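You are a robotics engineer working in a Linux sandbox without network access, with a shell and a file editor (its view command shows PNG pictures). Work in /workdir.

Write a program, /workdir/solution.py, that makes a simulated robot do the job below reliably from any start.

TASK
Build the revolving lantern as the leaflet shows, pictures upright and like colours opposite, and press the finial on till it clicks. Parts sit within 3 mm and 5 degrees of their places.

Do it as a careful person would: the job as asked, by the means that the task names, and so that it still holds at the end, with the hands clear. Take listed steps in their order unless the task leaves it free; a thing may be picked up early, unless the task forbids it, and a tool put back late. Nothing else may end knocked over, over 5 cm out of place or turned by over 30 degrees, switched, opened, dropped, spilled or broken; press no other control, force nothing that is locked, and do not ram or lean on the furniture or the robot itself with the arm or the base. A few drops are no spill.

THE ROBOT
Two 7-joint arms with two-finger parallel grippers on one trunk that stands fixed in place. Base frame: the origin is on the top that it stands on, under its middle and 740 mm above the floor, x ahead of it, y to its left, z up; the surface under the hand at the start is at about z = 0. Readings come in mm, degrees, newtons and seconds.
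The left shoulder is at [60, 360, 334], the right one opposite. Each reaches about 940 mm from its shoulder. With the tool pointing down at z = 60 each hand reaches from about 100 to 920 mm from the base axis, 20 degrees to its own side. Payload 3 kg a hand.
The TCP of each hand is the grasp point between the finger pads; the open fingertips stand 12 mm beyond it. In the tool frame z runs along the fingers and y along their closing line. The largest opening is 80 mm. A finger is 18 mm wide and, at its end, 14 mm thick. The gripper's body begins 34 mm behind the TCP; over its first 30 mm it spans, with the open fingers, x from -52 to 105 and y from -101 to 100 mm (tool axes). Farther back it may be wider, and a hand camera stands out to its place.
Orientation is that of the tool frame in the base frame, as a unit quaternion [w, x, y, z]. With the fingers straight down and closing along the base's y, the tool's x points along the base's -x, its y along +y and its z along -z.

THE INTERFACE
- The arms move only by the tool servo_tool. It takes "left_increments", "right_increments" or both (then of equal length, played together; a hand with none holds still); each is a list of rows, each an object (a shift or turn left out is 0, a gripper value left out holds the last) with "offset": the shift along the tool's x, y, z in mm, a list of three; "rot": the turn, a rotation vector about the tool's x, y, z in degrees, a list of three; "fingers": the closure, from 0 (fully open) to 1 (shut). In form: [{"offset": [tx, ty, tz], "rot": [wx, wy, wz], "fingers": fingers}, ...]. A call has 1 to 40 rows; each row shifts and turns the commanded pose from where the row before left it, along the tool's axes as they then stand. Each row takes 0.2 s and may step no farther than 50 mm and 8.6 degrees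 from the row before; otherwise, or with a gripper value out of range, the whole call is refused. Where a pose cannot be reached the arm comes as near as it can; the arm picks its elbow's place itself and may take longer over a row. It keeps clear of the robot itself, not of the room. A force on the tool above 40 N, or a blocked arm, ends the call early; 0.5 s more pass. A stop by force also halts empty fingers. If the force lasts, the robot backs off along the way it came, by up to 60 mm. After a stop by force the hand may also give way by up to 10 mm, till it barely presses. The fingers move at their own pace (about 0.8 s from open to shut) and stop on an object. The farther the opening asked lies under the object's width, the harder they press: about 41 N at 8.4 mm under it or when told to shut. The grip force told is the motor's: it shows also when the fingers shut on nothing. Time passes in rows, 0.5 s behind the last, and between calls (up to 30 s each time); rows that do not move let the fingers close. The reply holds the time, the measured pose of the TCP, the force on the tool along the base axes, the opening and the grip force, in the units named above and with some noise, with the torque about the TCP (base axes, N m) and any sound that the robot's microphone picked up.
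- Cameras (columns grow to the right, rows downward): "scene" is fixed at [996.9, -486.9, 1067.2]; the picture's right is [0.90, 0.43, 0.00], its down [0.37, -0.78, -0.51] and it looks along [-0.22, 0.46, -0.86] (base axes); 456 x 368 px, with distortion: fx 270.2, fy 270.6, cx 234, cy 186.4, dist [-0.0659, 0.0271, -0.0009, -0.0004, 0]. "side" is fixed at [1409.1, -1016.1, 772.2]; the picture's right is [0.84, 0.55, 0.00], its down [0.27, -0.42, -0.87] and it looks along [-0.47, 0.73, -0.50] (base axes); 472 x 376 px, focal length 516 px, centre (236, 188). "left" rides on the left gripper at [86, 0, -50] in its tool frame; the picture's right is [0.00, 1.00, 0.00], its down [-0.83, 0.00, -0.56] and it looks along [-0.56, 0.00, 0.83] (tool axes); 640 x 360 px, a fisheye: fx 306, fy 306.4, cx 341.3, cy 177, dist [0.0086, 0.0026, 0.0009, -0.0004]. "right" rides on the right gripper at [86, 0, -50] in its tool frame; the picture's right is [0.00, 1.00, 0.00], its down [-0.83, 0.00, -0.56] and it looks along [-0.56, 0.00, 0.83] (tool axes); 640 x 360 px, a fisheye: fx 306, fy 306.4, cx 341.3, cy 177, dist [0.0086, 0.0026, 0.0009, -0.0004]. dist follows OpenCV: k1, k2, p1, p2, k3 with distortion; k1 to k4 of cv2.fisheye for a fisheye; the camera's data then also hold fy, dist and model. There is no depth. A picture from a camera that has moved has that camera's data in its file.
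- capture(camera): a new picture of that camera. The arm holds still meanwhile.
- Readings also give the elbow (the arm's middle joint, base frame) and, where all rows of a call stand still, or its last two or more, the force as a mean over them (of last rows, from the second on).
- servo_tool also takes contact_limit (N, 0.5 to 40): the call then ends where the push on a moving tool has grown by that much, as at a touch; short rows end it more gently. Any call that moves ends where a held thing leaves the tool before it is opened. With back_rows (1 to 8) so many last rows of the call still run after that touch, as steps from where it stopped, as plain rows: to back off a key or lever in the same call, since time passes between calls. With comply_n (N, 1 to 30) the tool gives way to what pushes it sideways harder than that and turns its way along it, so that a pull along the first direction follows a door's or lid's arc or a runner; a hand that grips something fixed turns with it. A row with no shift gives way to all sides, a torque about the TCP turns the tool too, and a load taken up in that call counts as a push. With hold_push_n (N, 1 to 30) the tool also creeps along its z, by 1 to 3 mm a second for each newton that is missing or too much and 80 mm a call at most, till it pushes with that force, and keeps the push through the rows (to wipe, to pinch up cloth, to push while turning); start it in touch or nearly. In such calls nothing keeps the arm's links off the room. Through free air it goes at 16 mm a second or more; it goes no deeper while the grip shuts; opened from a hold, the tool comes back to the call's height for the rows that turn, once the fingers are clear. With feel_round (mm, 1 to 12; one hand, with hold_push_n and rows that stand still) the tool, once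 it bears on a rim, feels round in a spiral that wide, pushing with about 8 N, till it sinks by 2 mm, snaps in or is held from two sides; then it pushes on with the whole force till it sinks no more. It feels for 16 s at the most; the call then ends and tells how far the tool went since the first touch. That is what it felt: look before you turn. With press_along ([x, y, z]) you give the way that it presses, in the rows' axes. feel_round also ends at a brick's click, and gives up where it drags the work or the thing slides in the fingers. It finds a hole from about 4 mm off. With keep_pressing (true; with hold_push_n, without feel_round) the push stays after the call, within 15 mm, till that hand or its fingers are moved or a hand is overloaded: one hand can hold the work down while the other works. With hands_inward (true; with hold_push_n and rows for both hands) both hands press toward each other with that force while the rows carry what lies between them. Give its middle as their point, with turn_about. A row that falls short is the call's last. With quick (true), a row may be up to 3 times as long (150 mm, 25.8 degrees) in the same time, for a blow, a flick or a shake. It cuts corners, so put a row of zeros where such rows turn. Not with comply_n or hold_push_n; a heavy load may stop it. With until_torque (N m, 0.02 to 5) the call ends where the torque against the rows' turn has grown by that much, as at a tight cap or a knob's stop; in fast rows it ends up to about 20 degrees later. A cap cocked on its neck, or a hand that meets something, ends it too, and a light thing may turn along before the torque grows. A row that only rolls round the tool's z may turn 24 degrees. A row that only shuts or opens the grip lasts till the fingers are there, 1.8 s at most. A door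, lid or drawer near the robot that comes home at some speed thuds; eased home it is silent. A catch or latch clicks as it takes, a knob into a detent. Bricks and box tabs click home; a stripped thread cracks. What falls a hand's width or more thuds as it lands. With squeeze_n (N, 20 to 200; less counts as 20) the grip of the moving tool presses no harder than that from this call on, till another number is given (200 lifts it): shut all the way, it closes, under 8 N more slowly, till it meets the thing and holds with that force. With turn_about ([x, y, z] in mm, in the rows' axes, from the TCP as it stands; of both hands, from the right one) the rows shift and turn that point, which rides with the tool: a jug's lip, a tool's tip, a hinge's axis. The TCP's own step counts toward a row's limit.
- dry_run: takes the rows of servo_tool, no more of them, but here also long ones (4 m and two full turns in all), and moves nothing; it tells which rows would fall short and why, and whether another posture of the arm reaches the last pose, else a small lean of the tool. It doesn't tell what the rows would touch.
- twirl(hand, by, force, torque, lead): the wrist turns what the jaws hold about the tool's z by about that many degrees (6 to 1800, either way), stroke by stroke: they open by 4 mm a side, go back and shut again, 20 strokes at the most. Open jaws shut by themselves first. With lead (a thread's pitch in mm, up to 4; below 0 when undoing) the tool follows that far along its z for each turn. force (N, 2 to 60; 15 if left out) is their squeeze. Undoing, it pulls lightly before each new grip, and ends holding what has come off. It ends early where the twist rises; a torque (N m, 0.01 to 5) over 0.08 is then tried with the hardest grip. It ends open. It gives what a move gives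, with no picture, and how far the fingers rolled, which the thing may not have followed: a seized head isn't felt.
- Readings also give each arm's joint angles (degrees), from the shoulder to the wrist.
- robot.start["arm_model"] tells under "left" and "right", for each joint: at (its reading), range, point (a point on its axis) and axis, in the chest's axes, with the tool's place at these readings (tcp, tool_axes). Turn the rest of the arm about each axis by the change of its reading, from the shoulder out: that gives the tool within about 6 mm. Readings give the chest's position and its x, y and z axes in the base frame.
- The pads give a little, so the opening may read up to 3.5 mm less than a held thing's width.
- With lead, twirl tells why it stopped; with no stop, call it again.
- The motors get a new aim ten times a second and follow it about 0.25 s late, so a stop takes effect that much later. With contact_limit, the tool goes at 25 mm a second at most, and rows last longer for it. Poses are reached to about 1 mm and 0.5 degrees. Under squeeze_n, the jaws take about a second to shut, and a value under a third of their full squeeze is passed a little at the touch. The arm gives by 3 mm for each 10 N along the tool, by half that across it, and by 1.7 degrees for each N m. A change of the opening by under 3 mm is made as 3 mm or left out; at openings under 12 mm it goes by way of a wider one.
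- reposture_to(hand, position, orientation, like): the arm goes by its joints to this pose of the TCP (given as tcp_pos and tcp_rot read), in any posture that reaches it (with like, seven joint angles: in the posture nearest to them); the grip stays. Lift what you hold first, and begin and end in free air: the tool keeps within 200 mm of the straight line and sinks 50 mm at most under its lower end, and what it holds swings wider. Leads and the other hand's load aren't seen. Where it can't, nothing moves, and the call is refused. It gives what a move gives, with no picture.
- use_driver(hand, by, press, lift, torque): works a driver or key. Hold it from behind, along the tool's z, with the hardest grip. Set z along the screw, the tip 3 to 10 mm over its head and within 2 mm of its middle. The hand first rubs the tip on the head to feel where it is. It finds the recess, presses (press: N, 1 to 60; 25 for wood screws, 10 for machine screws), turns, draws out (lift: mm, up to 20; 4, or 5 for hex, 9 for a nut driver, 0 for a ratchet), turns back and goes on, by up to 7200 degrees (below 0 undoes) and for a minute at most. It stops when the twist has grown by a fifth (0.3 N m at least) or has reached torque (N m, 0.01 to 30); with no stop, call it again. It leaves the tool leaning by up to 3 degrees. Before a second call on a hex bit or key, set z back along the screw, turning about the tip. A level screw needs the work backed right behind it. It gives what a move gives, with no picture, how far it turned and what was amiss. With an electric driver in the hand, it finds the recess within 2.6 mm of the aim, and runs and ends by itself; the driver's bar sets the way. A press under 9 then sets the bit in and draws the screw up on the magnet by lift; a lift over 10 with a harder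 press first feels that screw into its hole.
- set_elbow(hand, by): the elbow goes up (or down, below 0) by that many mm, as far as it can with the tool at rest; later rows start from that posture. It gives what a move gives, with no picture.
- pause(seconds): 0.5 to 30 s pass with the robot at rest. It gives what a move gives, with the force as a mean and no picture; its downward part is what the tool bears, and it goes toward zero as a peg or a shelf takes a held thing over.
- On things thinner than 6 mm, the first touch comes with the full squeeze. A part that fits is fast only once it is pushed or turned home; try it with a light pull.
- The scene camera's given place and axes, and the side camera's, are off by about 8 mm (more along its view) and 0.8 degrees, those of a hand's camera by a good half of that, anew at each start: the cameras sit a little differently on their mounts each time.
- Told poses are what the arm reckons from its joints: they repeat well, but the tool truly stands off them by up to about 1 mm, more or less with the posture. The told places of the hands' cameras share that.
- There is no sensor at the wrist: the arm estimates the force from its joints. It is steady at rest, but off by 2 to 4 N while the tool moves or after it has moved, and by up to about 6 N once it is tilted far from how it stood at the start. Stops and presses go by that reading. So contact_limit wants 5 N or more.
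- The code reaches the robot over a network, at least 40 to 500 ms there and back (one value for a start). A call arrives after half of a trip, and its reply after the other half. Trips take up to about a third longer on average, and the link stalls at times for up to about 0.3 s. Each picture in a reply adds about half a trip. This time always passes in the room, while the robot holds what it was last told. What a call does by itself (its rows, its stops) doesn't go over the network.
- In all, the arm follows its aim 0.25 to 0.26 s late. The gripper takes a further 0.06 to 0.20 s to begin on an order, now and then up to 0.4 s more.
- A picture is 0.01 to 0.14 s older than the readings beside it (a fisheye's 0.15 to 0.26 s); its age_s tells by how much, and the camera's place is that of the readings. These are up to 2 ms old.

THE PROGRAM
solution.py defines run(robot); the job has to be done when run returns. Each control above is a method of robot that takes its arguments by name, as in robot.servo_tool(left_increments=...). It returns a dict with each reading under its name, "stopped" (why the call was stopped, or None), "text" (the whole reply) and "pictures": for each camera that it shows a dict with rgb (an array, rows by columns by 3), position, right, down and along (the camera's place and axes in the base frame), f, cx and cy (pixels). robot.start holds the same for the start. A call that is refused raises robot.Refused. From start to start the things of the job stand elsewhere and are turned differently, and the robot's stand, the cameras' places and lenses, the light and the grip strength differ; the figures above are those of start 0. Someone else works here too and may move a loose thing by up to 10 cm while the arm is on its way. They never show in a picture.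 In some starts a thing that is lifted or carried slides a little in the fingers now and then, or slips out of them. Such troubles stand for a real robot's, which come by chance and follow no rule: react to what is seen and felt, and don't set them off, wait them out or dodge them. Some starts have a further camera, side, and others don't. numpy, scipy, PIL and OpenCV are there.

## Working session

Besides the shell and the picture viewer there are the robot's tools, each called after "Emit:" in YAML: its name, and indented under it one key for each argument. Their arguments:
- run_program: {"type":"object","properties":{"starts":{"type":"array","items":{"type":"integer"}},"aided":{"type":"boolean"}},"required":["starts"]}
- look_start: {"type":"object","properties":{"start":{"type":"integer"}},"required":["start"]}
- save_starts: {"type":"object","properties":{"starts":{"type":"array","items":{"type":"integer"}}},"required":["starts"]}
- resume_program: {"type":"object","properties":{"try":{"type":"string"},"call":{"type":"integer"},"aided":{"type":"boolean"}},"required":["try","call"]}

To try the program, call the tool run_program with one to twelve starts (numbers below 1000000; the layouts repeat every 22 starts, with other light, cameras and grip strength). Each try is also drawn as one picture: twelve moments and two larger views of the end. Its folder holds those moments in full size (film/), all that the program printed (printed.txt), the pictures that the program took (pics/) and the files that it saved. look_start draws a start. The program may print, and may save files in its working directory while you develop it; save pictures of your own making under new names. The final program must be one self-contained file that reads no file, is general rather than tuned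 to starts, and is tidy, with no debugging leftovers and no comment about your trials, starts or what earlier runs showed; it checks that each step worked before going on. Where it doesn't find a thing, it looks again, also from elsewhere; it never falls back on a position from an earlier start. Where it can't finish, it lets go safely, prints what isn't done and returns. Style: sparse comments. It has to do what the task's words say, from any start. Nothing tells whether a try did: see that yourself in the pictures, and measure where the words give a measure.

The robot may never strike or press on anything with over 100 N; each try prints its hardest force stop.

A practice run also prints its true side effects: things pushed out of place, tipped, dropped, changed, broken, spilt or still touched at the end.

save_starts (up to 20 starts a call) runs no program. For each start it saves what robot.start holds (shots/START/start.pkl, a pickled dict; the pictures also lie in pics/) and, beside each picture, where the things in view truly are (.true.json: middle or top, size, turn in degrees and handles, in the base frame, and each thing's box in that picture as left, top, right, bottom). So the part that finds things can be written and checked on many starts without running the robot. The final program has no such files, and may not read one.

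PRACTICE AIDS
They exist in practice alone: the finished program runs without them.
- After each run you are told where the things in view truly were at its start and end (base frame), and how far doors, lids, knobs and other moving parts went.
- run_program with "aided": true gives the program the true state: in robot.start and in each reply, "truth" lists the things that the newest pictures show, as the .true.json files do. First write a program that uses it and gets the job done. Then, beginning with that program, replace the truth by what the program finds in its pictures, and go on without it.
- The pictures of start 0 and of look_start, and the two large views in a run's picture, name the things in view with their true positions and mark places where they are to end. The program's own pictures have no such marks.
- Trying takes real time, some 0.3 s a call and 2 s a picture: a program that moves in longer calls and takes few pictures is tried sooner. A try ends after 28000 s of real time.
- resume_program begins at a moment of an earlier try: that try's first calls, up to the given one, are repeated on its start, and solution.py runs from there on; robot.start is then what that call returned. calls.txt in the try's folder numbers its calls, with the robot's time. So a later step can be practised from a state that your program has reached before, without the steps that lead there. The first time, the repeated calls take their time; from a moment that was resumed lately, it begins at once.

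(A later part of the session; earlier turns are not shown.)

```bash
cd /workdir && cat src/g_scene.py src/i_body.py src/h_plan.py
```

```text
# ---------------------------------------------------------------- the scene

LYING_FINIAL = pose(pitch=109) @ pose(*-middle_of('finial'))
FINIAL_REST = pose(z=10.4) @ LYING_FINIAL
ON_TABLE, ANYHOW = [6, 6, 0, 0, 0, 6], [4, 4, 4, 6, 6, 6]
# How far a part that rests somewhere may be off its assumed pose (shifts, then turns).
PLAY = {'frame': [6, 6, 3, 5, 5, 6], 'light': [6, 6, 0, 0, 0, 0], 'drum': [6, 6, 0, 0, 0, 0],
        'finial': [6, 6, 0, 0, 15, 20], 'post': [.3, .3, 0, 1, 1, 1], 'spindle': [.3, .3, 0, 1, 1, 0],
        'panel': [1.5, .8, 0, 2, 0, .7], 'leaflet': [10, 20, 0, 0, 0, 2]}
# Where a measurement from close by starts: what holds parts may have turned, and panels lean in their slots.
STARTS = {'panel': [pose(y=y, roll=lean) for y, lean in grid((0, -4, 4), (0, -2.5, 2.5, -5, 5))],
          'finial': [pose(x, y, 0, *turn) @ LYING_FINIAL for x, y in [(0, 0), *circle(5, 4)]
                     for turn in [(0, -109), *grid(range(0, 360, 45), (0, -17))]],
          **dict.fromkeys(('panel stand', 'post stand', 'base'),
                          [pose(y=y, yaw=turn) for y, turn in ((0, 0), (0, -6), (0, 6), (-4, 0), (4, 0))])}
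LOOSE = ('base', 'frame', 'roof', 'post stand', 'panel stand', 'drum', 'light', 'finial')
SEATS = {'post stand': {'spindle': pose(-80, 0, 6), **{f'post#{i}': pose(x, 0, 7) for i, x in enumerate(POST_SLOTS)}},
         'panel stand': {f'panel#{i}': pose(0, y, 8) for i, y in enumerate(PANEL_SLOTS)}}
TABLE = box(1500, 1500, -50, 0)
FOUND, FALLEN = .25, .15
# Spots (x, z) in the right half of each picture that are dark only when it is upright.
PICTURES = {'pink': [(15, 20), (20, 20), (25, 20), (17, 41), (21, 44), (25, 46)],
            'yellow': [(3, 74), (2.5, 78), (7, 69), (21, 69), (2, 50)]}


class Scene:
    """The poses of all known things by name, what each stands in or is built on, and which are at a slant."""

    def __init__(self):
        self.poses, self.carriers, self.fallen, self.yellow = {}, {}, set(), set()

    def copy(self):
        scene = Scene()
        scene.poses, scene.carriers = dict(self.poses), dict(self.carriers)
        return scene

    def riders(self, name):
        return [rider for rider, carrier in self.carriers.items() if carrier == name]

    def solids(self, but=()):
        return [s for name, T in self.poses.items() if name not in but for s in solids_of(name, T)]

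    def move(self, name, T):
        if name not in self.poses:
            for rider, seat in SEATS.get(name, {}).items():
                self.poses[rider], self.carriers[rider] = seat, name
        change = T @ inv(self.poses.get(name, np.eye(4)))
        self.poses.update({rider: change @ self.poses[rider] for rider in self.riders(name)})
        self.poses[name] = T

    def straighten(self):
        """Parts lean loosely in their stands; for planning they count as upright."""
        for stand, seats in SEATS.items():
            self.poses.update({name: self.poses[stand] @ seats[name] for name in self.riders(stand)})

    def measure(self, name, views, start=None, reaches=(8, 4, 2)):
        kind, T = kind_of(name), self.poses[name] if start is None else start
        pivot, play = footing(kind, T) if kind == 'finial' else T, PLAY.get(kind, ON_TABLE)
        if name in self.fallen:
            # One picture hardly tells height from distance.
            pivot, play = footing(kind, T), ANYHOW if len(views) > 1 else [4, 4, .7, 1.5, 1.5, 6]
        views = [v for v in views if np.linalg.norm(v.project(T[:3, 3]) - v.centre) < 400]
        if not views:
            return T, 0.
        return fit(views, (STRAY if name in self.fallen else LOOKS)[kind], T, play, self.solids([name]), pivot, reaches)

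    def pinpoint(self, name, views, start):
        offsets = STARTS.get(kind_of(name), [np.eye(4)])
        start = footing(name, start) if name == 'finial' else start
        return max((self.measure(name, views, start @ offset) for offset in offsets), key=lambda f: f[1])

    def find_leaflets(self, views):
        found = [self.measure('leaflet', views, T @ pose(yaw=facing), (12, 6, 3))
                 for _, T in Maps(views, [], (440, 720)).find('leaflet', 8) for facing in (0, 180)]
        kept = []
        for T, share in sorted(found, key=lambda f: -f[1]):
            if share > .55 and all(abs(T[1, 3] - other[1, 3]) > 420 for other in kept):
                kept.append(T)
        self.poses.update({f'leaflet#{i}': T for i, T in enumerate(kept)})
        return len(kept)

    def find(self, kind, views, maps, least=FOUND):
        """Puts a loose part where it fits best, apart from the other things; tells whether it was found."""
        best, others = (0., None), self.solids([kind] + self.riders(kind))
        for score, T in maps.find(kind, 6 if kind == 'finial' else 2):
            if score < .4 or clearances(others, np.r_[T[:2, 3], 9, 9][None])[0] < -3:
                continue
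            starts = {'frame': [T @ pose(z=12), T], 'finial': [T @ FINIAL_REST, T @ pose(8, yaw=180) @ FINIAL_REST]}
            for start in starts.get(kind, [T]):
                trial = self.copy()
                trial.move(kind, start)
                found, share = trial.measure(kind, views)
                best = max(best, (share * score, found), key=lambda b: b[0])
        if best[0] > least:
            self.note(kind, best[1])
        return best[0] > least

    def find_fallen(self, name, views, maps):
        """Puts a part where it fits best at any slant and height; tells whether it was found."""
        kind, others, best = kind_of(name), self.solids([name]), (FALLEN, None)
        perched = [found for floor in (20, 136) if kind in ('drum', 'roof', 'frame') for found in maps.find(kind, 1, floor)]
        for score, T in maps.find_fallen(kind, TINTS[kind]) + perched:
            T, share = fit(views, STRAY[kind], T, ANYHOW, others, footing(kind, T))
            self.dbg = sorted(getattr(self, 'dbg', []) + [(round(score * share, 2), round(share, 2), *apply(T, middle_of(kind)).round().astype(int).tolist())])[-4:]  #DEV
            if score * share > best[0] and clearances(others + [TABLE], cover(solids_of(kind, T))).min() > -6:
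                best = score * share, T
        if best[1] is None:
            return False
        T = best[1]
        if kind in ('post', 'frame') and T[2, 2] < 0:
            T = upended(kind, T)
        # It is turned about its axis, as far as it looks the same, till its y is level and its x points down.
        turn = np.degrees(np.arctan2(-T[2, 1], -T[2, 0]))
        if kind in ('light', 'spindle', 'finial') or kind == 'post' and T[2, 2] < .9:
            T = T @ pose(yaw=turn)
        self.note(name, T, slanted=kind != 'finial')
        return True

    def find_panel(self, name, views, maps):
        """The same for a panel; its picture tells which edge is the top."""
        tint, others, middle = 'yellow' if name in self.yellow else 'pink', self.solids([name]), middle_of('panel')
        known = [apply(T, middle) for other, T in self.poses.items()
                 if kind_of(other) == 'panel' and other != name and (other in self.yellow) == (name in self.yellow)]
        guesses = [*maps.find_panels(tint), *(T for _, T in maps.find_fallen('panel', tint, 6))]
        found = [fit(views, LOOKS['panel'], T, ANYHOW, others, footing('panel', T)) for T in guesses]
        found = [(share, T) for T, share in found if share > .5 and apply(T, middle)[2] > -4
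                 and all(np.linalg.norm(apply(T, middle) - other) > 18 for other in known)]
        if not found:
            return False
        T = max(found, key=lambda f: f[0])[1]

        def darkness(T):
            total = 0
            for v in views:
                towards = unit(v.eye - apply(T, middle)) @ T[:3, 1]
                face = moved(T, 2 * np.sign(towards) * T[:3, 1])
                marks = apply(face, [(s * x, 0, z) for x, z in PICTURES[tint] for s in (-1, 1)])
                ground = np.median(v.colours(apply(face, grid(range(-36, 37, 12), [0], range(10, 100, 11))))[:, 1])
                total += towards**2 * ramp(v.colours(marks)[:, 1] / ground, .8, .4)[v.sees(marks, others)].sum()
            return total

        log('   PICTURE', round(darkness(T), 2), round(darkness(upended('panel', T)), 2), max(f[0] for f in found))  #DEV
        self.note(name, max(T, upended('panel', T), key=darkness), slanted=True)
        return True

    def note(self, name, T, carrier=None, slanted=False):
        self.move(name, T)
        self.carriers.pop(name, None)
        self.fallen.discard(name)
        if carrier:
            self.carriers[name] = carrier
        if slanted:
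            self.fallen.add(name)

    def yellowness(self, panel, views):
        points, solids = apply(self.poses[panel], grid(range(-36, 37, 6), (-2, 2), range(30, 101, 5))), self.solids()
        rgb = np.vstack([v.colours(points)[v.sees(points, solids, 1)] for v in views])
        return np.median(np.log((rgb[:, 1] + .02) / (rgb[:, 2] + .02)))


# ---------------------------------------------------------------- moving and looking

Load = namedtuple('Load', 'name in_hand start carrier origin')
# Tool poses (point, heading, tilt, spin) from which the right hand looks the table over; the left mirrors them.
SURVEY = (((700, -200, 390), 0, 0, -100), ((600, -330, 400), 0, -15, 180), ((720, -480, 380), 0, 0, 90),
          ((720, -160, 380), 10, 5, 100), ((790, -110, 340), 15, 25, 15), ((790, -430, 340), 0, 25, 0))
PARKING = ((520, -470, 440), 0, 0, 90)


class Body:
    """The robot with what it knows of its surroundings."""

    def __init__(self, robot):
        self.robot, self.state = robot, robot.start
        self.arms = {hand: Arm(hand, self.state['chest position']) for hand in HANDS}
        self.scene, self.clutter = Scene(), []
        self.loads, self.aims, self.clicked = dict.fromkeys(HANDS), {}, False
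        self.mounts = {hand: np.eye(4) for hand in HANDS}
        self.greys = {hand: np.full(3, 128.) for hand in HANDS}

    def call(self, control, **arguments):
        try:
            self.state = getattr(self.robot, control)(**arguments)
        except self.robot.Refused as refusal:
            raise Refusal(f'a move was refused: {refusal}')
        self.clicked |= any(sound in str(self.state.get('heard')) for sound in ('snap', 'click'))
        return self.state['stopped']

    def tool(self, hand):
        T = moved(np.eye(4), self.state[hand + '_tcp_pos'])
        T[:3, :3] = Rotation.from_quat(np.roll(self.state[hand + '_tcp_rot'], -1)).as_matrix()
        return T

    def joints(self, hand):
        return self.arms[hand].from_readings(self.state[hand + '_joint angles'])

    def gap(self, hand):
        return self.state[hand + '_finger_gap']

    def force(self, hand):
        return np.array(self.state[hand + '_ft_force'], float)

    def held(self, hand):
        return self.tool(hand) @ self.loads[hand].in_hand

    def obstacles(self, but=(), scene=None):
        return (scene or self.scene).solids(but) + self.clutter + [TABLE, box(200, 900, 0, 130, 245)]

    def bulk(self, hand, q, margin=0., tool_balls=((0, -55, -50, 75), (0, 55, -50, 75), (50, 0, -60, 75))):
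        """Solids that cover an arm and its hand."""
        balls = self.arms[hand].balls(q, tool_balls).reshape(-1, 4)
        return [ball(r + margin, 0)._replace(pose=pose(x, y, z)) for x, y, z, r in balls]

    def glide(self, hand, T, speed=150., gap=None, **options):
        """Moves the tool straight to T; with a contact limit, only till it touches."""
        change = inv(self.tool(hand)) @ T
        shift, turn = change[:3, 3], rotvec(change[:3, :3])
        n = int(max(np.linalg.norm(shift) / (.2 * speed), np.linalg.norm(turn) / 6)) + 1
        rows = [{'offset': (shift @ twist(np.r_[0, 0, 0, turn * i / n])[:3, :3] / n).tolist(), 'rot': (turn / n).tolist()}
                for i in range(n)]
        if gap is not None:
            rows[0]['fingers'] = 1 - gap / 80
        for i in range(0, len(rows), 40):
            stopped = self.call('servo_tool', **{hand + '_increments': rows[i:i + 40]}, **options)
            if stopped and 'contact_limit' not in options:
                raise Failed(f'the {hand} arm was stopped: {stopped}')
            if stopped:
                return stopped

    def nudge(self, hand, shift, speed=150., **options):
        return self.glide(hand, moved(self.tool(hand), shift), speed, **options)

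    def fingers(self, hand, gap, **options):
        self.call('servo_tool', **{hand + '_increments': [{'fingers': 1 - gap / 80}]}, **options)

    def travel(self, hand, goal):
        """Takes the arm to the joint pose by a clear way."""
        arm, load, other = self.arms[hand], self.loads[hand], OTHER[hand]
        balls = arm.hand_balls(self.gap(hand))
        if load:
            # It may slide down in the fingers.
            shapes = [solids_of(load.name, moved(load.in_hand, -sag * self.tool(hand)[2, :3])) for sag in (0, 14)]
            balls = np.vstack([balls, *map(cover, shapes)])
        solids, self.aims[hand] = self.obstacles() + self.bulk(other, self.joints(other)), goal
        if self.loads[other]:
            solids += solids_of(self.loads[other].name, self.held(other))
        for margin in (25, 12, 4):
            legs = route(arm, self.joints(hand), goal, balls, solids, margin)
            if legs:
                break
        else:
            raise NoWay(f'the {hand} arm finds no clear way')
        log('ROUTE', hand, margin, len(legs) - 1)  #DEV
        # Given a long leg at once, the robot would choose a way of its own.
        for a, b in zip(legs, legs[1:]):
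            for q in np.linspace(a, b, int(np.abs(b - a).max()) + 2)[1:]:
                self.swing(hand, q)

    def swing(self, hand, q, halvings=3):
        """Goes straight to a joint pose; a way that is refused as a whole is taken in halves."""
        T = self.arms[hand].frames(q)[0, 7]
        try:
            stopped = self.call('reposture_to', hand=hand, position=T[:3, 3].tolist(), like=self.arms[hand].to_readings(q),
                                orientation=np.roll(Rotation.from_matrix(T[:3, :3]).as_quat(), 1).tolist())
        except Refusal:
            log('NOTE refused', halvings)  #DEV
            if not halvings:
                raise
            self.swing(hand, (self.joints(hand) + q) / 2, halvings - 1)
            return self.swing(hand, q, halvings - 1)
        if stopped:
            raise Failed(f'the {hand} arm was stopped on its way: {stopped}')

    def posture(self, hand, point, heading, tilt, spin):
        s = self.arms[hand].side
        T = tool_pose(np.multiply(point, [1, s, 1]), heading * s, tilt, spin * s)
        return self.arms[hand].solve(T[None], np.zeros(1))[0]

    def park(self, hand):
        q = self.posture(hand, *PARKING)
        if np.abs(q - self.joints(hand)).max() > .1:
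            try:
                self.travel(hand, q)
            except NoWay:
                self.travel(OTHER[hand], self.posture(OTHER[hand], *PARKING))
                self.travel(hand, q)

    def approach(self, hand, goal):
        """Travels once the other arm is out of the way."""
        self.park(OTHER[hand])
        self.travel(hand, goal)

    def look(self, hand, past_load=True, settle=True):
        if settle:
            self.call('pause', seconds=.5)
        view = View(self.robot.capture(camera=hand)['pictures'][hand], hand, self.tool(hand), self.gap(hand))
        view.pose = view.told @ self.mounts[hand]
        self.greys[hand] = view.balance(self.greys[hand])
        if past_load and self.loads[hand]:
            view.fingers += solids_of(self.loads[hand].name, self.held(hand))
        return view

    def survey(self):
        views = []
        for hand in HANDS:
            for viewpoint in SURVEY:
                self.approach(hand, self.posture(hand, *viewpoint))
                views.append(self.look(hand))
        return views

    def get_bearings(self):
        """Rises clear of the table, looks it over, sets the cameras' mounts right and finds all parts."""
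        for hand in HANDS:
            self.nudge(hand, UP * max(0, 420 - self.tool(hand)[2, 3]), 220, gap=80)
        self.scene.poses['unknown'] = pose()
        self.park('right')
        views = self.survey()
        del self.scene.poses['unknown']
        # The pads are looked for only once the mounts are roughly known.
        for slack, pad_weight in ((16, 0), (8, 100)):
            self.mounts = calibrate(views, slack, pad_weight)
            for v in views:
                v.pose = v.told @ self.mounts[v.hand]
        self.scene.find_leaflets(views)
        for kind in LOOSE:
            if kind in ('base', 'finial'):
                maps = Maps(views, self.scene.solids(), y_range=(-680, 640))
            if not self.scene.find(kind, views, maps):
                raise Failed(f'the {kind} is nowhere to be seen')
        self.clutter = Maps(views, self.scene.solids(), (500, 920), (-560, 560)).clutter()
        return views


# ---------------------------------------------------------------- planning

SWIVELS = np.arange(-60, 61, 15.)
FINGER_BALLS = 12


def cover(solids, radius=8.):
    """Balls that fill the given solids."""
    balls = []
    for s in solids:
        r = min(radius, max(s.half.min(), 4))
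        inner = np.maximum(s.half - r, 0)
        points = grid(*(np.linspace(-h, h, int(np.ceil(h / 9)) + 1) for h in inner))
        if s.form != 'box':
            points[:, :2] *= np.minimum(1, inner[0] / (np.hypot(*points[:, :2].T) + 1e-9))[:, None]
        balls.append(np.c_[apply(s.pose, points), np.full(len(points), r)])
    return np.vstack(balls)


def upward(tool):
    """The steepest way up along the pads."""
    return unit(UP - tool[..., 2:3, 1] * tool[..., :3, 1])


def rate(arm, poses, rise, ways, gap, solids, now):
    """How well the arm rises from each tool pose and goes from it along each of the ways, and its joints when risen.

    The score is 0 where the arm falls short or touches a solid."""
    scores, starts = np.zeros(len(poses)), np.zeros((len(poses), 7))
    ways = np.array([np.broadcast_to(way, (len(poses), 3)) for way in [rise * upward(poses), *ways]])
    steps = (np.linalg.norm(ways, axis=2).max(1) // 25).astype(int) + 1
    index, room = np.flatnonzero((np.abs(poses[:, 2, 1]) < .8) & arm.may_reach(poses)), np.full(len(poses), 30.)
    for way, t in [(ways[0], 0)] + [(way, (i + 1) / n) for way, n in zip(ways, steps) for i in range(n)]:
        gaps = clearances(solids, placed_balls(moved(poses[index], t * way[index]), arm.hand_balls(gap)), 15)
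        body = np.where(gaps[:, :FINGER_BALLS].min(1) > .5, gaps[:, FINGER_BALLS:].min(1), 0)
        room[index] = np.minimum(room[index], 2 * body)
        index = index[room[index] > 0]
    if not len(index):
        return scores, starts
    index, swivel = np.repeat(index, len(SWIVELS)), np.tile(SWIVELS, len(index))
    room, joints = room[index], arm.solve(poses[index], swivel)[None]
    for leg in range(len(ways) + 1):
        if leg:
            goals = moved(poses[index], ways[leg - 1, index])
            joints = np.concatenate([joints, arm.follow(joints[0], goals, steps[leg - 1])[None]])
        keep = ~np.isnan(joints[leg, :, 0])
        if keep.any():
            room[keep] = np.minimum(room[keep], clearances(solids, arm.balls(joints[leg, keep]), 30).min(1))
        keep &= room > 0
        if not keep.any():
            return scores, starts
        index, swivel, room, joints = index[keep], swivel[keep], room[keep], joints[:, keep]
    bend = -np.degrees(joints[:, :, 3].max(0))
    ease = np.exp(-np.abs(swivel) / 250 - np.abs(joints[1] - now).max(1) / 25) * (.4 + .6 * ramp(bend, 35, 60))
    score = (1 - np.exp(-(room / 8)**1.6)) * ease
    order = np.argsort(score)
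    scores[index[order]], starts[index[order]] = score[order], joints[1, order]
    return scores, starts


def waypoints(arm, start, goal, count=900):
    """Joint poses above and around the way from start to goal, the nearer ones first."""
    random, spread = np.random.default_rng(0), np.linspace(0, 1, count)[:, None]
    vias = start + random.choice([0, .25, .5, .75, 1], (count, 1), p=[.27, .14, .18, .14, .27]) * (goal - start)
    vias = np.clip(vias + random.normal(0, [.3, .3, .3, .4, .7, .7, .7], (count, 7)) * spread, arm.low, arm.high)
    aside = random.normal([-.3, 0, 0], [.4, .4, 0], (count, 3)) * random.choice([0, 1, 1], (count, 1))
    rise = random.uniform(20, np.minimum(60 + 900 * spread, 300))
    vias = arm.follow(vias, moved(arm.frames(vias)[:, 7], rise * (UP + aside)), 4)
    return vias[~np.isnan(vias[:, 0])]


def route(arm, start, goal, tool_balls, solids, margin):
    """Joint poses that lead from start to goal in straight legs, clear of the solids; None if none do."""
    ends = np.array([start, goal])
    end_tcp = arm.frames(ends)[:, 7, :3, 3]
    end_room = clearances(solids, arm.balls(ends, tool_balls), 40).min(1)

    def free(q):
        # The margin is less near the two ends, where things may be close.
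        away = np.linalg.norm(arm.frames(q)[:, 7, None, :3, 3] - end_tcp, axis=2)
        near = np.minimum(away / 8 + np.maximum(end_room, 0), away / 2 + end_room) - 2
        return clearances(solids, arm.balls(q, tool_balls), margin + 1).min(1) > np.minimum(margin, near.min(1))

    def clear(a, b):
        q = np.linspace(a, b, int(np.abs(a - b).max() / .03) + 6)
        return free(q[2::5]).all() and free(q).all()

    def shortened(way):
        if len(way) < 3:
            return way
        k = next(k for k in range(len(way) - 1, 0, -1) if k == 1 or clear(way[0], way[k]))
        return way[:1] + shortened(way[k:])

    if clear(start, goal):
        return [start, goal]
    # Two trees of ways grow from the ends till they share a pose.
    vias, trees = waypoints(arm, start, goal), ([[start]], [[goal]])
    for via in vias[free(vias)][:250]:
        for tree in trees:
            nearest = sorted(tree[1:], key=lambda way: np.linalg.norm(way[-1] - via) + len(way) / 4)[:2]
            for way in tree[:1] + nearest:
                if clear(way[-1], via):
                    tree.append(way + [via])
                    break
        if all(tree[-1][-1] is via for tree in trees):
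            return shortened(trees[0][-1] + trees[1][-1][-2::-1])
    return None
```

```bash
cd /workdir && cat src/c_parts.py src/l_rescue.py; cat dev/hooks.py dev/x3.py dev/build.py dev/ev.sh dev/ev2.sh
```

```text
# ---------------------------------------------------------------- parts

def box(hx, hy, z0, z1, x=0., y=0., paint=None):
    return Solid('box', pose(x, y, (z0 + z1) / 2), np.array([hx, hy, (z1 - z0) / 2]), paint)


def rod(r, z0, z1, paint=None):
    return box(r, r, z0, z1, paint=paint)._replace(form='rod')


def ball(r, z, paint=None):
    return box(r, r, z - r, z + r, paint=paint)._replace(form='ball')


def slope(x0, z0, x1, z1, half_width, paint=None):
    T = pose((x0 + x1) / 2, 0, (z0 + z1) / 2, pitch=np.degrees(np.arctan2(x1 - x0, z1 - z0)))
    return Solid('box', T, np.array([2, half_width, np.hypot(x1 - x0, z1 - z0) / 2]), paint)


CORNERS = ((53, 53), (-53, 53), (-53, -53), (53, -53))
POST_SLOTS = (-40, 0, 40, 80)
PANEL_SLOTS = (-55.5, -18.5, 18.5, 55.5)

# A part has its origin in the middle of its lowest face; the outlines of painted solids are looked for.
SHAPES = {
    'base': [box(70, 70, 0, 18, paint='lacquer'), rod(24.5, 18, 21.8, 'lacquer'), rod(24.5, 21.8, 22, 'gold')]
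    + [box(4.5, 4.5, 18, 18.05, x, y, 'dark') for x, y in CORNERS],
    'light': [rod(20, 0, 16.5), rod(20, 16.5, 18, 'ivory'), rod(3.3, 18, 18.05, 'dark')],
    'spindle': [rod(3, 0, 81, 'wood'), rod(7, 12, 27, 'wood')],
    'drum': [rod(34, 0, 54), rod(33, 54, 54.1, 'fan'), rod(7, 54, 72, 'red')],
    'post': [box(4, 4, 5, 127, paint='wood'), box(3, 3, 1, 131, paint='vague'), box(2, 2, 0, 132, paint='wood'),
             box(7.8, 7.8, 11, 121, paint='wood')],
    'panel': [box(48, 2, 0, 109, paint='print'), box(48, 2, 108.9, 109.05, paint='red')],
    'frame': [box(70, 16.85, 0, 12, 0, s, 'lacquer') for s in (-53.15, 53.15)]
    + [box(16.85, 70, 0, 12, s, 0, 'lacquer') for s in (-53.15, 53.15)]
    + [box(4.8, 4.8, 12, 12.05, x, y, 'dark') for x, y in CORNERS],
    'roof': [box(35, 35, 0, 10), box(63, 63, 10, 12.8, paint='green'), box(50, 50, 12, 19, paint='vague'),
             box(31, 31, 19, 29, paint='vague'), box(15, 15, 29, 37, paint='vague'),
             box(13, 13, 35.5, 53, paint='maroon'), rod(2.9, 53, 59, 'gold'), rod(2.9, 59, 61, 'vague')],
    'finial': [ball(9.9, 9.95, 'wood'), ball(6.6, 21.3, 'wood'), ball(3, 26, 'wood'), rod(9.3, 0, 3.4, 'wood'),
               rod(10.2, 2.4, 10, 'wood')],
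    'post stand': [box(100, 30, 0, 18, paint='wood')],
    'panel stand': [box(45, 75, 0, 26, paint='wood')],
    'unknown': [box(260, 1200, 0, 270, 700)],
    'leaflet': [slope(95, 1, -55, 264, 210, 'paper'), box(96, 210, 0, 4, paint='paper')]
    + [box(80 - .357 * z, 3, z, z + 52, -14 - .214 * z, y) for z in range(0, 209, 52) for y in (-126, 126)],
}
# Flat marks that are looked for as well.
MARKS = {'panel': [mark for y in (-2, 2) for s in (-1, 1) for mark in (
             box(0, 0, 5.2, 103.8, 40.7 * s, y, 'line'), box(40.7, 0, *[54.5 + 49.3 * s] * 2, 0, y, 'line'))],
         'roof': [mark for a in (-13, 13) for b in (-6.1, 0, 6.1) for mark in (
             box(.05, 1.2, 39.1, 49.1, a, b, 'slit'), box(1.2, .05, 39.1, 49.1, b, a, 'slit'))],
         'finial': [rod(3.2, -.05, 0, 'black')]}
LOOKS = {kind: shape + MARKS.get(kind, []) for kind, shape in SHAPES.items()}
# A wooden part that has fallen may lie on wood.
STRAY = {kind: [s._replace(paint='timber') if s.paint == 'wood' else s for s in shape] for kind, shape in LOOKS.items()}


def kind_of(name):
    return name.split('#')[0]


def middle_of(kind):
    return UP * SHAPES[kind][0].pose[2, 3]


def footing(kind, T):
    """The level frame in the middle of a part that is pitched over."""
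    return pose(*apply(T, middle_of(kind)), np.degrees(np.arctan2(-T[0, 1], T[1, 1])))


def upended(kind, T):
    return T @ pose(*2 * middle_of(kind), roll=180)


def placed(T, solids):
    return [s._replace(pose=T @ s.pose) for s in solids]


def solids_of(name, T):
    return placed(T, SHAPES[kind_of(name)])


# ---------------------------------------------------------------- parts that have toppled

def rim_grips(tips):
    """Grips on the four edges of a panel."""
    edges = [pose(z=54.5, pitch=90 * k) @ pose(z=-54.5 - 6.5 * (k % 2)) for k in range(4)]
    return np.vstack([edge @ grips(tips, range(-45, 46, 15), (-30, 0, 30)) for edge in edges])


def low_grips(heights, radius):
    """Slanting grips on a rod that lies on the table with its x down."""
    return np.array([tool_pose((radius - 1.5 - 12 * np.sin(np.radians(t)) - 9 * abs(np.cos(np.radians(t))), 0, z), 0, t, spin)
                     for z, t, spin in grid(heights, range(40, 141, 10), (0, 180))])


# The better grips come first; the finial needs these if it stands.
RESCUE = {'post': np.vstack([HANDLING['post'].grips[::2], low_grips((105, 85, 66), 8)]),
          'spindle': np.vstack([HANDLING['spindle'].grips[::2], low_grips((66, 40), 4.5)]),
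          'panel': np.vstack([rim_grips(88), rim_grips(98)]),
          'finial': STANDING_GRIPS}
# Ways to a panel's edge (slant, opening, worth); one that is raised but little is scooped up by the lower finger.
SCOOPS = [(np.eye(4), 32, 1), (np.eye(4), 15, .7)]
SCOOPS += [(pose(roll=side * slant) @ pose(y=side * 35), 80, 1 - slant / 80) for side, slant in grid((-1, 1), (15, 30, 45, 60))]


def guises(kind, T):
    return [T, upended(kind, T)] if kind == 'post' else [T]


class Rescuer(Planner):
    def outlets(self, hand, name, grips):
        """The free places for a part, and how well the hand gets to each with each of the grips."""
        kind, h = kind_of(name), HANDLING[kind_of(name)]
        places = [place for place in self.vacancies(name) if place[0] != 'light']
        seats = [level(self.scene.poses[support]) @ seat for support, seat in places]
        put = self.reach(hand, kind, seats, h.entry + 30, self.obstacles([name]), turns(h.turns) @ grips[:, None])
        # A post is best squared up in its stand first, and a panel is best not squeezed in between the others.
        liking = [.5 if (support in SEATS) == (kind == 'panel') else 1 for support, _ in places]
        # A panel that is held by its very rim hangs askew.
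        return places, put._replace(scores=put.scores * np.c_[liking] * (kind != 'panel' or grips[:, 2, 3] < 105))

    def holds(self, hand, name, spare):
        """All grips on a toppled part and their worth; one that leads to no place should leave room for the other hand."""
        h, grips = HANDLING[kind_of(name)], RESCUE[kind_of(name)]
        room = ramp(np.linalg.norm((grips - h.grips[len(h.grips) // 2])[:, :3, 3], axis=1), -10, 70)
        worth = np.maximum(self.outlets(hand, name, grips)[1].scores.max(0), spare * room) * np.linspace(1, .4, len(grips))
        return (turns(h.turns)[:, None] @ grips).reshape(-1, 4, 4), np.tile(worth, h.turns)

    def rescues(self, name, poses, solids):
        """For a toppled part at each of the poses: the best grasp, with its score and the pose that it refers to."""
        kind, best = kind_of(name), [(0, None, None)] * len(poses)
        ways = SCOOPS if kind == 'panel' else [(np.eye(4), HANDLING[kind].opening, 1)]
        for hand in HANDS:
            grips, worth = self.holds(hand, name, .3)
            for Ts, (slant, opening, liking) in itertools.product(guises(kind, np.array(poses)), ways):
                tools = (Ts[:, None] @ grips @ slant).reshape(-1, 4, 4)
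                scores, starts = rate(self.arms[hand], tools, HOVER, [], opening, solids, self.joints(hand))
                scores *= liking * self.luck(hand, starts) * (tools[:, 2, 1] * slant[1, 3] >= .3 * abs(slant[1, 3]))
                for i, row in enumerate(scores.reshape(len(Ts), -1) * worth):
                    k = row.argmax()
                    if row[k] > best[i][0]:
                        best[i] = row[k], Ts[i], Grasp(hand, name, grips[k] @ slant, starts[i * len(row) + k], slant, opening)
        return best

    def salvage(self, name):
        """Puts a part that has toppled into the lantern or back into its stand; tells whether it could."""
        score, T, grasp = self.rescues(name, [self.scene.poses[name]], self.obstacles())[0]
        log('SALVAGE', name, round(score, 3), grasp and (grasp.hand, grasp.opening, round(lean_of(grasp.slant)), v6(grasp.grip @ inv(grasp.slant)).round()))  #DEV
        if score:
            self.scene.poses[name] = T
            self.pick(grasp)
            self.deliver(grasp.hand)
        return score > 0

    def inspect(self, hand):
        """Shows the held part to the other hand's camera, to see how it has settled in the fingers."""
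        other, load = OTHER[hand], self.loads[hand]
        self.approach(hand, self.posture(hand, MEETING, 0, 0, 0))
        self.travel(other, self.posture(other, MEETING + [0, -190, 70], 90, 35, 180))
        views, tool = [self.look(hand, past_load=False), self.look(other, settle=False)], self.tool(hand)
        views[1].fingers, views[1].slack = views[1].fingers + views[0].fingers + placed(tool, PALM), 1.
        T, share = max((fit(views, LOOKS[kind_of(load.name)], tool @ pose(x, 0, z, pitch=turn) @ load.in_hand,
                            [4, .5, 4, 3, 6, 3], [], tool) for x, z, turn in grid(*[(0, -10, 10)] * 3)), key=lambda f: f[1])
        log('   INSPECT', round(share, 2), v6(inv(tool) @ T @ inv(load.in_hand)).round(1))  #DEV
        if share > .3:
            self.loads[hand] = load._replace(in_hand=inv(tool) @ T)

    def meeting(self, hand):
        """How the other hand best takes the held part over: the joints of this one, the part's pose and the grasp."""
        other, arm, load, best = OTHER[hand], self.arms[hand], self.loads[hand], (0, None)
        kind, (grips, worth) = kind_of(load.name), self.holds(other, load.name, .03)
        opening = HANDLING[kind].opening + 20
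        for tilt, spin in grid(range(30, 106, 15), (0, 180)):
            q = self.posture(hand, MEETING, 90, tilt, spin)
            if np.isnan(q[0]):
                continue
            tool = arm.frames(q)[0, 7]
            solids = self.obstacles() + self.bulk(hand, q, 4, arm.hand_balls(opening)) + solids_of(load.name, tool @ load.in_hand)
            for in_hand in guises(kind, load.in_hand):
                tools = tool @ in_hand @ grips
                scores, starts = rate(self.arms[other], tools @ pose(z=-100), 0, [100 * tools[:, :3, 2]], opening, solids,
                                      self.joints(other))
                k = (scores * worth).argmax()
                if scores[k] * worth[k] > best[0]:
                    best = scores[k] * worth[k], q, in_hand, Grasp(other, load.name, grips[k], starts[k], opening=opening)
        log('HANDOVER', round(best[0], 3), best[0] and v6(best[3].grip).round())  #DEV
        if not best[0]:
            raise Failed(f'the {kind} cannot be passed from hand to hand')
        return best[1:]

    def hand_over(self, hand):
        q, in_hand, grasp = self.meeting(hand)
        other, h = grasp.hand, HANDLING[kind_of(grasp.name)]
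        self.approach(hand, q)
        self.fingers(other, grasp.opening)
        self.travel(other, grasp.start)
        T = self.tool(hand) @ in_hand
        self.glide(other, T @ grasp.grip @ pose(z=-30), 60)
        if not self.glide(other, T @ grasp.grip, 25, contact_limit=8):
            self.fingers(other, 0)
        taken = .55 * h.width < self.gap(other) < h.width + 3
        if taken:
            self.loads[other], self.loads[hand] = self.loads[hand]._replace(in_hand=inv(self.tool(other)) @ T), None
        free = hand if taken else other
        self.fingers(free, grasp.opening)
        self.glide(free, self.tool(free) @ pose(z=-100), 60)
        if not taken:
            raise Failed(f'the {kind_of(grasp.name)} was missed')

    def deliver(self, hand):
        """Passes a part from hand to hand till it is so held that it can be put in a free place."""
        name = self.loads[hand].name
        for hand in (hand, OTHER[hand]) * 2:
            self.inspect(hand)
            places, put = self.outlets(hand, name, inv(self.loads[hand].in_hand)[None])
            k = put.scores.argmax()
            log('OUTLET', hand, places[k][0], round(put.scores[k, 0], 2))  #DEV
            if put.scores[k, 0] > GOOD / 3:
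                self.approach(hand, put.starts[k, 0])
                return self.insert(hand, *places[k])
            self.hand_over(hand)
        raise Failed(f'the {kind_of(name)} cannot be held as it has to be')

    def put_back(self, hand):
        if self.loads[hand].name in self.scene.fallen and kind_of(self.loads[hand].name) in RESCUE:
            return self.deliver(hand)
        super().put_back(hand)


import pickle, time, traceback, base64, zlib
np.set_printoptions(precision=2, suppress=True, linewidth=200)
VIEWS, FITS, NCALL, LAST = [], [], [0], [0]
def log(*a): print(*a, file=open('log.txt', 'a'))
def v6(T): return np.r_[T[:3, 3], rotvec(T[:3, :3])]
_call = Body.call
KNOWN = set()
def call(self, control, **kw):
    r = _call(self, control, **kw); NCALL[0] += 1; LAST[0] = NCALL[0]
    h = kw.get('hand') or ('left' if 'left_increments' in kw else 'right' if 'right_increments' in kw else getattr(self, 'lasthand', 'right'))
    self.lasthand = h
    o = {k: v for k, v in kw.items() if k not in ('hand', 'position', 'orientation', 'like', 'left_increments', 'right_increments', 'seconds')}
    extra = {k: v for k, v in self.state.items() if not k.startswith(('left_', 'right_', 'chest')) and 'joints allow' not in k and not k.startswith('stopped') and k not in ('time_s', 'text', 'stopped', 'pictures', 'truth', 'stops so far')}
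    log(f"  [{NCALL[0]} {self.state['time_s']}] {control[:5]} {h[0]} {o or ''} p{self.tool(h)[:3,3]} F{self.force(h)} M{np.array(self.state[h+'_moment'])} g{self.gap(h)} {(r or '')[:75]} {('EXTRA ' + str(extra)) if extra else ''}")
    if 'like' in kw and np.abs(np.array(kw['like']) - self.state[h + '_joint angles']).max() > 6: log('NOTE posture', (np.array(kw['like']) - self.state[h + '_joint angles']).round())
    print(NCALL[0], self.state['text'], file=open('text.txt', 'a'))
    return r
Body.call = call
_look = Body.look
def look(self, hand, *a, **k):
    v = _look(self, hand, *a, **k); NCALL[0] += 1; v.index = len(VIEWS); VIEWS.append(v)
    for i in range(12, len(VIEWS) - 8):
        if not isinstance(VIEWS[i], dict): VIEWS[i] = slim(VIEWS[i])
    log(f'  view {v.index} {hand}'); return v
Body.look = look
_fit = fit
def fit(views, shape, T, spread, others, pivot=None, *a, **k):
    kind = ([n for n, s in [*SHAPES.items(), *LOOKS.items()] if s is shape] + ['lantern'])[0]
    X, share = _fit(views, shape, T, spread, others, pivot, *a, **k)
    if len(views) < 10 and all(hasattr(v, 'index') for v in views) and (kind != 'leaflet'):
        P = T if pivot is None else pivot
        FITS.append(zlib.compress(pickle.dumps(([v.index for v in views], kind, T, X, share, [tuple(s) for s in others], spread, pivot, [tuple(s) for s in shape])), 1))
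        log(f'  fit {len(FITS)-1} {kind} v{[v.index for v in views]} share {share:.2f} d{v6(inv(P) @ X @ inv(T) @ P)} at {X[:3,3]} yaw {yaw_of(X):.1f} lean {lean_of(X):.1f}')
    return X, share
def checkpoint(self, tag):
    d = {k: v for k, v in self.__dict__.items() if k not in ('robot', 'state', 'arms', 'scene')}
    d['loads'] = {h: l and tuple(l) for h, l in self.loads.items()}; d['clutter'] = [tuple(c) for c in self.clutter]
    pickle.dump((d, self.scene.__dict__, LAST[0]), open(f'cp_{tag}.pkl', 'wb')); log(f'== {tag} call {LAST[0]} t {self.state["time_s"]}')
def restore(self, blob):
    d, sc, NCALL[0] = pickle.loads(zlib.decompress(base64.b64decode(blob)))
    self.__dict__.update(d); self.scene.__dict__.update(sc); self.loads = {h: l and Load(*l) for h, l in d['loads'].items()}
    self.clutter = [Solid(*c) for c in self.clutter]
    if 'yellow' in d: self.scene.yellow = d['yellow']
def slim(v):
    d = dict({k: x for k, x in v.__dict__.items() if k not in ('maps', 'image', 'fingers')}, fingers=[tuple(s) for s in v.fingers], grey=np.median((v.rgb / (v.image + 1e-6)).reshape(-1, 3)[::7], 0))
    d['rgb'] = cv2.imencode('.png', d['rgb'])[1].tobytes(); return d
def dump():
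    vs = [v if isinstance(v, dict) else slim(v) for v in VIEWS]
    import resource; log('RSS', resource.getrusage(0).ru_maxrss // 1000, 'cpu', round(time.process_time()))
    fs = FITS
    pickle.dump((vs, fs), open('fits.pkl', 'wb'))
_begin, _run = Builder.begin, run
def begin(self):
    if 'BLOB' in globals(): restore(self, BLOB)
    else:
        _begin(self); checkpoint(self, 'survey')
        log('SCENE', {n: (T[:3, 3].round(1).tolist(), round(yaw_of(T), 1)) for n, T in self.scene.poses.items()}, self.scene.yellow)
Builder.begin = begin
def run(robot):
    try: _run(robot)
    except Exception:
        log(traceback.format_exc()); print('EXC', traceback.format_exc()[-300:])
    dump()
import glob,sys,re
def text(files,final=False):
    out=''.join(open(f).read() for f in files)
    if final: out=''.join(l for l in out.splitlines(True) if not l.rstrip().endswith('#DEV'))
    return out
def load(*extra):
    import types
    m=types.ModuleType('sol'); src=text(sorted(glob.glob('/workdir/src/[a-x]_*.py'))+list(extra))
    open('/tmp/sol_all.py','w').write(src)
    exec(compile(src,'/tmp/sol_all.py','exec'),m.__dict__); sys.modules['sol']=m
    return m
if __name__=='__main__':
    final='final' in sys.argv
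    extra=[a for a in sys.argv[1:] if a.endswith('.py')]
    open('/workdir/solution.py','w').write(text(sorted(glob.glob('/workdir/src/[a-x]_*.py'))+extra,final))
#!/bin/bash
# events of runs, compact
for r in "$@"; do echo "#### $r"; python - "$r" <<'PY'
import sys,re
out=[]
for i,l in enumerate(open(f'/workdir/runs/{sys.argv[1]}/log.txt'),1):
    w=l.split()
    if not w: continue
    if w[0]=='JOB': out.append(f'\n{i}:{w[1]} {w[2][0]}{w[3]} s{w[4]} t{w[6]}')
    elif w[0]=='SHORT': out.append(f'S{float(w[2]):.1f}')
    elif w[0]=='CHECK': out.append('C'+w[1]+re.sub(r'\s+',' ',l[l.index('['):l.index(']')+1]))
    elif w[0]=='NOTE' and w[1] in('witness','refused'): out.append(w[1][0]+w[2])
    elif w[0]=='PUSHED': out.append(f'P{float(w[2]):.1f}')
    elif w[0] in('SALVAGE','TROUBLE','DRAG','RAKE','STROKE','Traceback','NOTE'): out.append(f'<{i}:'+' '.join(w)[:75]+'>')
    elif w[0]=='ROUTE' and w[2]!='25': out.append(f'[m{w[2]}/{w[3]}]')
    elif w[0]=='carry': out.append(f'<{i}:carry>')
    elif 'EXTRA' in l and 'stopped in' not in l: out.append(f'<{i}:'+l.split('EXTRA')[1].strip()[:60]+'>')
print(' '.join(out))
PY
done
#!/bin/bash
# only the unusual events
for r in "$@"; do echo "#### $r $(grep -c "'heard': 'snap'" /workdir/runs/$r/log.txt) snap $(grep RSS /workdir/runs/$r/log.txt)"; /workdir/dev/ev.sh $r | sed -E 's/<[0-9]+:NOTE (posture|helper|deep|onward|press)[^>]*> ?//g; s/\[m[0-9]+\/[0-9]+\] ?//g' | python -c "
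import sys,re
for l in list(sys.stdin)[1:]:
    m=re.search(r'C([0-9.]+)\[(.*?)\]',l)
    odd=not m or float(m[1])<.55 or max(abs(float(x)) for x in m[2].split())>1.5 or len(re.findall(r' [SP]-?[0-9]',l))>1 or re.search('TROUBLE|slid|SALV|RAKE|DRAG|carry|heard.: .[^s]| r[0-9] ',l[12:].replace(' r0 s',' ').replace(' r1 s',' ').replace(' r2 s',' ').replace(' r3 s',' ')) or ' w' not in l
    if odd and l.strip(): print(re.sub(r'(<\d+:(?:DRAG|RAKE|STROKE) [^>]{0,34})[^>]*>',r'\1>',l.rstrip()))
"; done
```

```bash
cd /workdir && cat src/a_geom.py src/b_arm.py
```

```text
"""Builds the revolving lantern with two arms and their hand cameras (mm, degrees, base frame)."""
import itertools
from collections import namedtuple

import cv2
import numpy as np
from scipy.linalg import block_diag
from scipy.optimize import least_squares
from scipy.spatial.transform import Rotation

HANDS = ('right', 'left')
OTHER = {'right': 'left', 'left': 'right'}
UP = np.array([0., 0., 1.])


class Failed(Exception):
    """A step could not be done."""


class Refusal(Failed):
    """The robot would not make a move."""


class NoWay(Failed):
    """No clear way leads to a pose."""


class Lost(Failed):
    """A thing was searched for in vain."""


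class Missing(Failed):
    """A thing is not where it should be."""

    def __init__(self, name, how='is not where it was'):
        super().__init__(f'the {kind_of(name)} {how}')
        self.name = name


# ---------------------------------------------------------------- poses

def pose(x=0., y=0., z=0., yaw=0., pitch=0., roll=0.):
    T = np.eye(4)
    T[:3, :3] = Rotation.from_euler('ZYX', [yaw, pitch, roll], degrees=True).as_matrix()
    T[:3, 3] = x, y, z
    return T


def twist(d):
    T = np.eye(4)
    T[:3, :3] = Rotation.from_rotvec(d[3:], degrees=True).as_matrix()
    T[:3, 3] = d[:3]
    return T


def moved(T, shift):
    T = np.array(T)
    T[..., :3, 3] += shift
    return T


def apply(T, points):
    return np.asarray(points, float) @ T[:3, :3].T + T[:3, 3]


def inv(T):
    return np.linalg.inv(T)


def unit(v):
    return v / (np.linalg.norm(v, axis=-1, keepdims=True) + 1e-12)


def dot(a, b):
    return (a * b).sum(-1)


def yaw_of(T):
    return np.degrees(np.arctan2(T[1, 0], T[0, 0]))


def lean_of(T):
    return np.degrees(np.arccos(np.clip(T[2, 2], -1, 1)))


def rotvec(R):
    return Rotation.from_matrix(R).as_rotvec(degrees=True)


def tool_pose(point, heading, tilt=0., spin=0.):
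    """Fingers leaning by tilt toward heading; with no spin the camera rides on the upper side."""
    return pose(*point, heading, 180 - tilt) @ pose(yaw=180 + spin)


# ---------------------------------------------------------------- arm model

LINKS = ((0, 0, 0), (0, 0, -90), (0, 316, 90), (82.5, 0, 90), (-82.5, 384, -90), (0, 0, 90), (88, 0, 90))
TOOL_LENGTH = 207.
STRAIGHT_ELBOW = np.arctan2(82.5, 316) + np.arctan2(82.5, 384)


class Arm:
    def __init__(self, hand, chest):
        self.hand = hand
        s = self.side = 1 if hand == 'right' else -1
        self.shoulder = np.array(chest, float) + [60, -360 * s, 0]
        self.signs = np.array([s, 1, s, -1, s, -1, s])
        self.zero = np.array([0, 0, 0, 0, 0, 180, 0])
        self.low = np.radians([-156, -92, -156, -166, -156, 10, -45 * s - 154])
        self.high = np.radians([156, 92, 156, -35, 156, 200, -45 * s + 154])
        # Balls (x, y, z, radius) that cover the links, by the frame that they ride on.
        self.link_balls = {
            2: [(0, 0, -190, 75), (0, 0, -100, 75), (40, 0, -20, 85)],
            3: [(0, 0, 45, 75), (0, 0, -45, 75), (-70, 50, 0, 78)],
            4: [(0, 0, -275, 64), (0, 0, -228, 64), (0, 60 * s, -185, 44), (0, 80 * s, -150, 37),
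                (0, 85 * s, -120, 36), (0, 85 * s, -90, 37), (0, 85 * s, -55, 44), (0, 82 * s, 0, 57),
                (0, 38 * s, 0, 57), (0, -6 * s, 0, 57)],
            7: [(0, 0, -228, 54), (0, 0, -190, 54)]}
        body = [(x, y, -46, 15) for x in (-11, 11) for y in np.linspace(-90, 90, 13)]
        body += [(0, y, -70, 27) for y in np.linspace(-79, 79, 9)]
        body += [(0, y, -90, 28) for y in np.linspace(-77, 77, 7)]
        body += [(x, y, -62, 18) for x in (-16, 16) for y in (-30, -10, 10, 30)]
        body += [(-42, y, z, 14) for y in (-8, 8) for z in (-53, -71)]
        body += [(x, y, z, 15) for x in (85, 100) for y in (-7, 7) for z in (-58, -73)]
        body += [(40, 0, -88, 20), (62, 0, -80, 20), (0, 0, -128, 50), (0, 0, -155, 50),
                 (0, -68 * s, -134, 33), (0, 65 * s, -120, 18), (0, 90 * s, -120, 18)]
        self.body_balls = np.array(body, float)

    def from_readings(self, angles):
        return np.radians(self.zero + self.signs * np.array(angles, float))

    def to_readings(self, q):
        return ((np.degrees(q) - self.zero) * self.signs).tolist()

    def frames(self, q):
        q = np.atleast_2d(q)
        T, out = moved(np.eye(4), self.shoulder), []
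        for (a, d, alpha), angle in zip(LINKS, q.T):
            turn = np.tile(np.eye(4), (len(q), 1, 1))
            turn[:, 0, 0] = turn[:, 1, 1] = np.cos(angle)
            turn[:, 1, 0] = np.sin(angle)
            turn[:, 0, 1] = -turn[:, 1, 0]
            turn[:, 2, 3] = d
            T = T @ pose(a, roll=alpha) @ turn
            out.append(T)
        return np.stack(out + [T @ pose(z=TOOL_LENGTH, yaw=180)], 1)

    def allows(self, q):
        return ((q > self.low) & (q < self.high)).all(-1)

    def may_reach(self, T):
        flange = T[:, :3, 3] - TOOL_LENGTH * T[:, :3, 2] - self.shoulder
        along = dot(flange, T[:, :3, 2])
        return np.hypot(np.sqrt(np.abs(dot(flange, flange) - along**2)) - 88, along) < 718

    def solve(self, T, swivel):
        """Joints for tool poses T with the elbow swung sideways by swivel; nan where out of reach."""
        upper, fore = np.hypot(316, 82.5), np.hypot(384, 82.5)
        axis = T[:, :3, 2]
        flange = T[:, :3, 3] - TOOL_LENGTH * axis - self.shoulder
        forearm = unit(flange) - .5 * UP
        swivel = np.radians(swivel)[:, None]
        for _ in range(12):
            wrist = flange - 88 * unit(forearm - dot(forearm, axis)[:, None] * axis)
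            d = np.linalg.norm(wrist, axis=1, keepdims=True)
            u = wrist / d
            across = unit(np.cross(UP, u))
            v = np.cos(swivel) * np.cross(u, across) + np.sin(swivel) * across
            rise = np.arccos(np.clip((upper**2 + d**2 - fore**2) / (2 * upper * d), -1, 1)) + np.arctan2(82.5, 316)
            fall = np.arccos(np.clip((fore**2 + d**2 - upper**2) / (2 * fore * d), -1, 1)) + np.arctan2(82.5, 384)
            forearm = np.cos(fall) * u - np.sin(fall) * v
        z3, x3 = np.cos(rise) * u + np.sin(rise) * v, np.sin(rise) * u - np.cos(rise) * v
        back = np.where(dot(z3[:, :2], u[:, :2]) < 0, -1, 1)
        q = np.zeros((len(T), 7))
        q[:, 0] = np.arctan2(back * z3[:, 1], back * z3[:, 0])
        q[:, 1] = back * np.arccos(z3[:, 2])
        local = np.einsum('nji,nj->ni', self.frames(q)[:, 2, :3, :3], x3)
        q[:, 2] = np.arctan2(local[:, 1], local[:, 0])
        q[:, 3] = -(rise + fall)[:, 0]
        R = self.frames(q)[:, 3, :3, :3].transpose(0, 2, 1) @ T[:, :3, :3]
        q[:, 4] = np.arctan2(-R[:, 2, 2], R[:, 0, 2])
        q[:, 5] = np.arccos(np.clip(-R[:, 1, 2], -1, 1))
        middle = (self.low[6] + self.high[6]) / 2
        q[:, 6] = (np.arctan2(R[:, 1, 1], -R[:, 1, 0]) - middle + np.pi) % (2 * np.pi) - np.pi + middle
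        miss = np.linalg.norm(self.frames(q)[:, 7, :3, 3] - T[:, :3, 3], axis=1)
        q[(miss > .5) | ~self.allows(q)] = np.nan
        return q

    def follow(self, q, T, steps):
        """Joints after a straight servo move from q to the tool poses T; nan where it falls short."""
        lost = np.isnan(q[:, 0])
        q = np.where(lost[:, None], (self.low + self.high) / 2, q)
        for left in list(range(steps, 0, -1)) + [1]:
            F = self.frames(q)
            axes, tcp = F[:, :7, :3, 2], F[:, 7, :3, 3]
            J = np.concatenate([np.cross(axes, tcp[:, None] - F[:, :7, :3, 3]) / 300, axes], 2)
            turn = np.radians(rotvec(T[:, :3, :3] @ F[:, 7, :3, :3].transpose(0, 2, 1)))
            error = np.hstack([(T[:, :3, 3] - tcp) / 300, turn])[..., None] / left
            q = q + (J @ np.linalg.solve(J.transpose(0, 2, 1) @ J + 1e-5 * np.eye(6), error))[..., 0]
            lost |= ~self.allows(q)
        q[lost | (np.abs(error).max((1, 2)) > .02)] = np.nan
        return q

    def hand_balls(self, gap):
        rows = [(x, 7, z, 6.5) for x in (-3, 3) for z in (5.5, -3)] + [(0, 11, -14, 10), (0, 15, -26, 11)]
        fingers = [(x, s * (gap / 2 + y), z, r) for x, y, z, r in rows for s in (-1, 1)]
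        return np.vstack([fingers, self.body_balls])

    def balls(self, q, tool_balls=None):
        F = self.frames(q)
        parts = list(self.link_balls.items()) + ([] if tool_balls is None else [(7, tool_balls)])
        return np.concatenate([placed_balls(F[:, i], np.array(b, float)) for i, b in parts], 1)


def placed_balls(T, balls):
    centres = balls[:, :3] @ T[:, :3, :3].transpose(0, 2, 1) + T[:, None, :3, 3]
    return np.concatenate([centres, np.broadcast_to(balls[:, 3:], centres.shape[:2] + (1,))], 2)


Solid = namedtuple('Solid', 'form pose half paint')


def clearances(solids, balls, cap=60.):
    """Gap between each ball (x, y, z, radius) and the nearest solid."""
    flat = np.ascontiguousarray(balls.reshape(-1, 4).T, np.float32)
    best = np.full(flat.shape[1], cap, np.float32)
    low, high = (flat[:3] - flat[3]).min(1, initial=1e6) - cap, (flat[:3] + flat[3]).max(1, initial=-1e6) + cap
    for s in solids:
        R, origin = s.pose[:3, :3].astype(np.float32), s.pose[:3, 3:].astype(np.float32)
        extent = np.abs(R) @ s.half
        if (origin[:, 0] + extent < low).any() or (origin[:, 0] - extent > high).any():
            continue
        d = np.abs(R.T @ (flat[:3] - origin)) - s.half[:, None].astype(np.float32)
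        near = np.flatnonzero(np.maximum(np.maximum(d[0], d[1]), d[2]) - flat[3] < best)
        r = 0 if s.form == 'box' else s.half[0]
        x, y, z = d[0, near] + r, d[1, near] + r, d[2, near]
        side = np.hypot(np.maximum(x, 0), np.maximum(y, 0)) + np.minimum(np.maximum(x, y), 0) - r
        full = np.hypot(np.maximum(side, 0), np.maximum(z, 0)) + np.minimum(np.maximum(side, z), 0)
        if s.form == 'ball':
            full = np.sqrt(x * x + y * y + (z + r)**2) - r
        best[near] = np.minimum(best[near], full - flat[3, near])
    return best.reshape(balls.shape[:-1])


def cast(solids, eye, rays):
    """Distance along each ray to each solid; inf where it misses."""
    out = np.full((len(solids), len(rays)), np.inf)
    for row, s in zip(out, solids):
        o, d = (eye - s.pose[:3, 3]) @ s.pose[:3, :3], rays @ s.pose[:3, :3] + 1e-12
        enter, leave = ((-np.sign(d) * s.half - o) / d).max(1), ((np.sign(d) * s.half - o) / d).min(1)
        if s.form != 'box':
            n = 2 if s.form == 'rod' else 3
            a, b = dot(d[:, :n], d[:, :n]), d[:, :n] @ o[:n]
            root = b * b - a * (o[:n] @ o[:n] - s.half[0]**2)
            half = np.sign(root) * np.sqrt(np.abs(root))
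            enter, leave = np.maximum(enter, (-b - half) / a), np.minimum(leave, (-b + half) / a)
        hit = (enter < leave) & (enter > 0)
        row[hit] = enter[hit]
    return out
```

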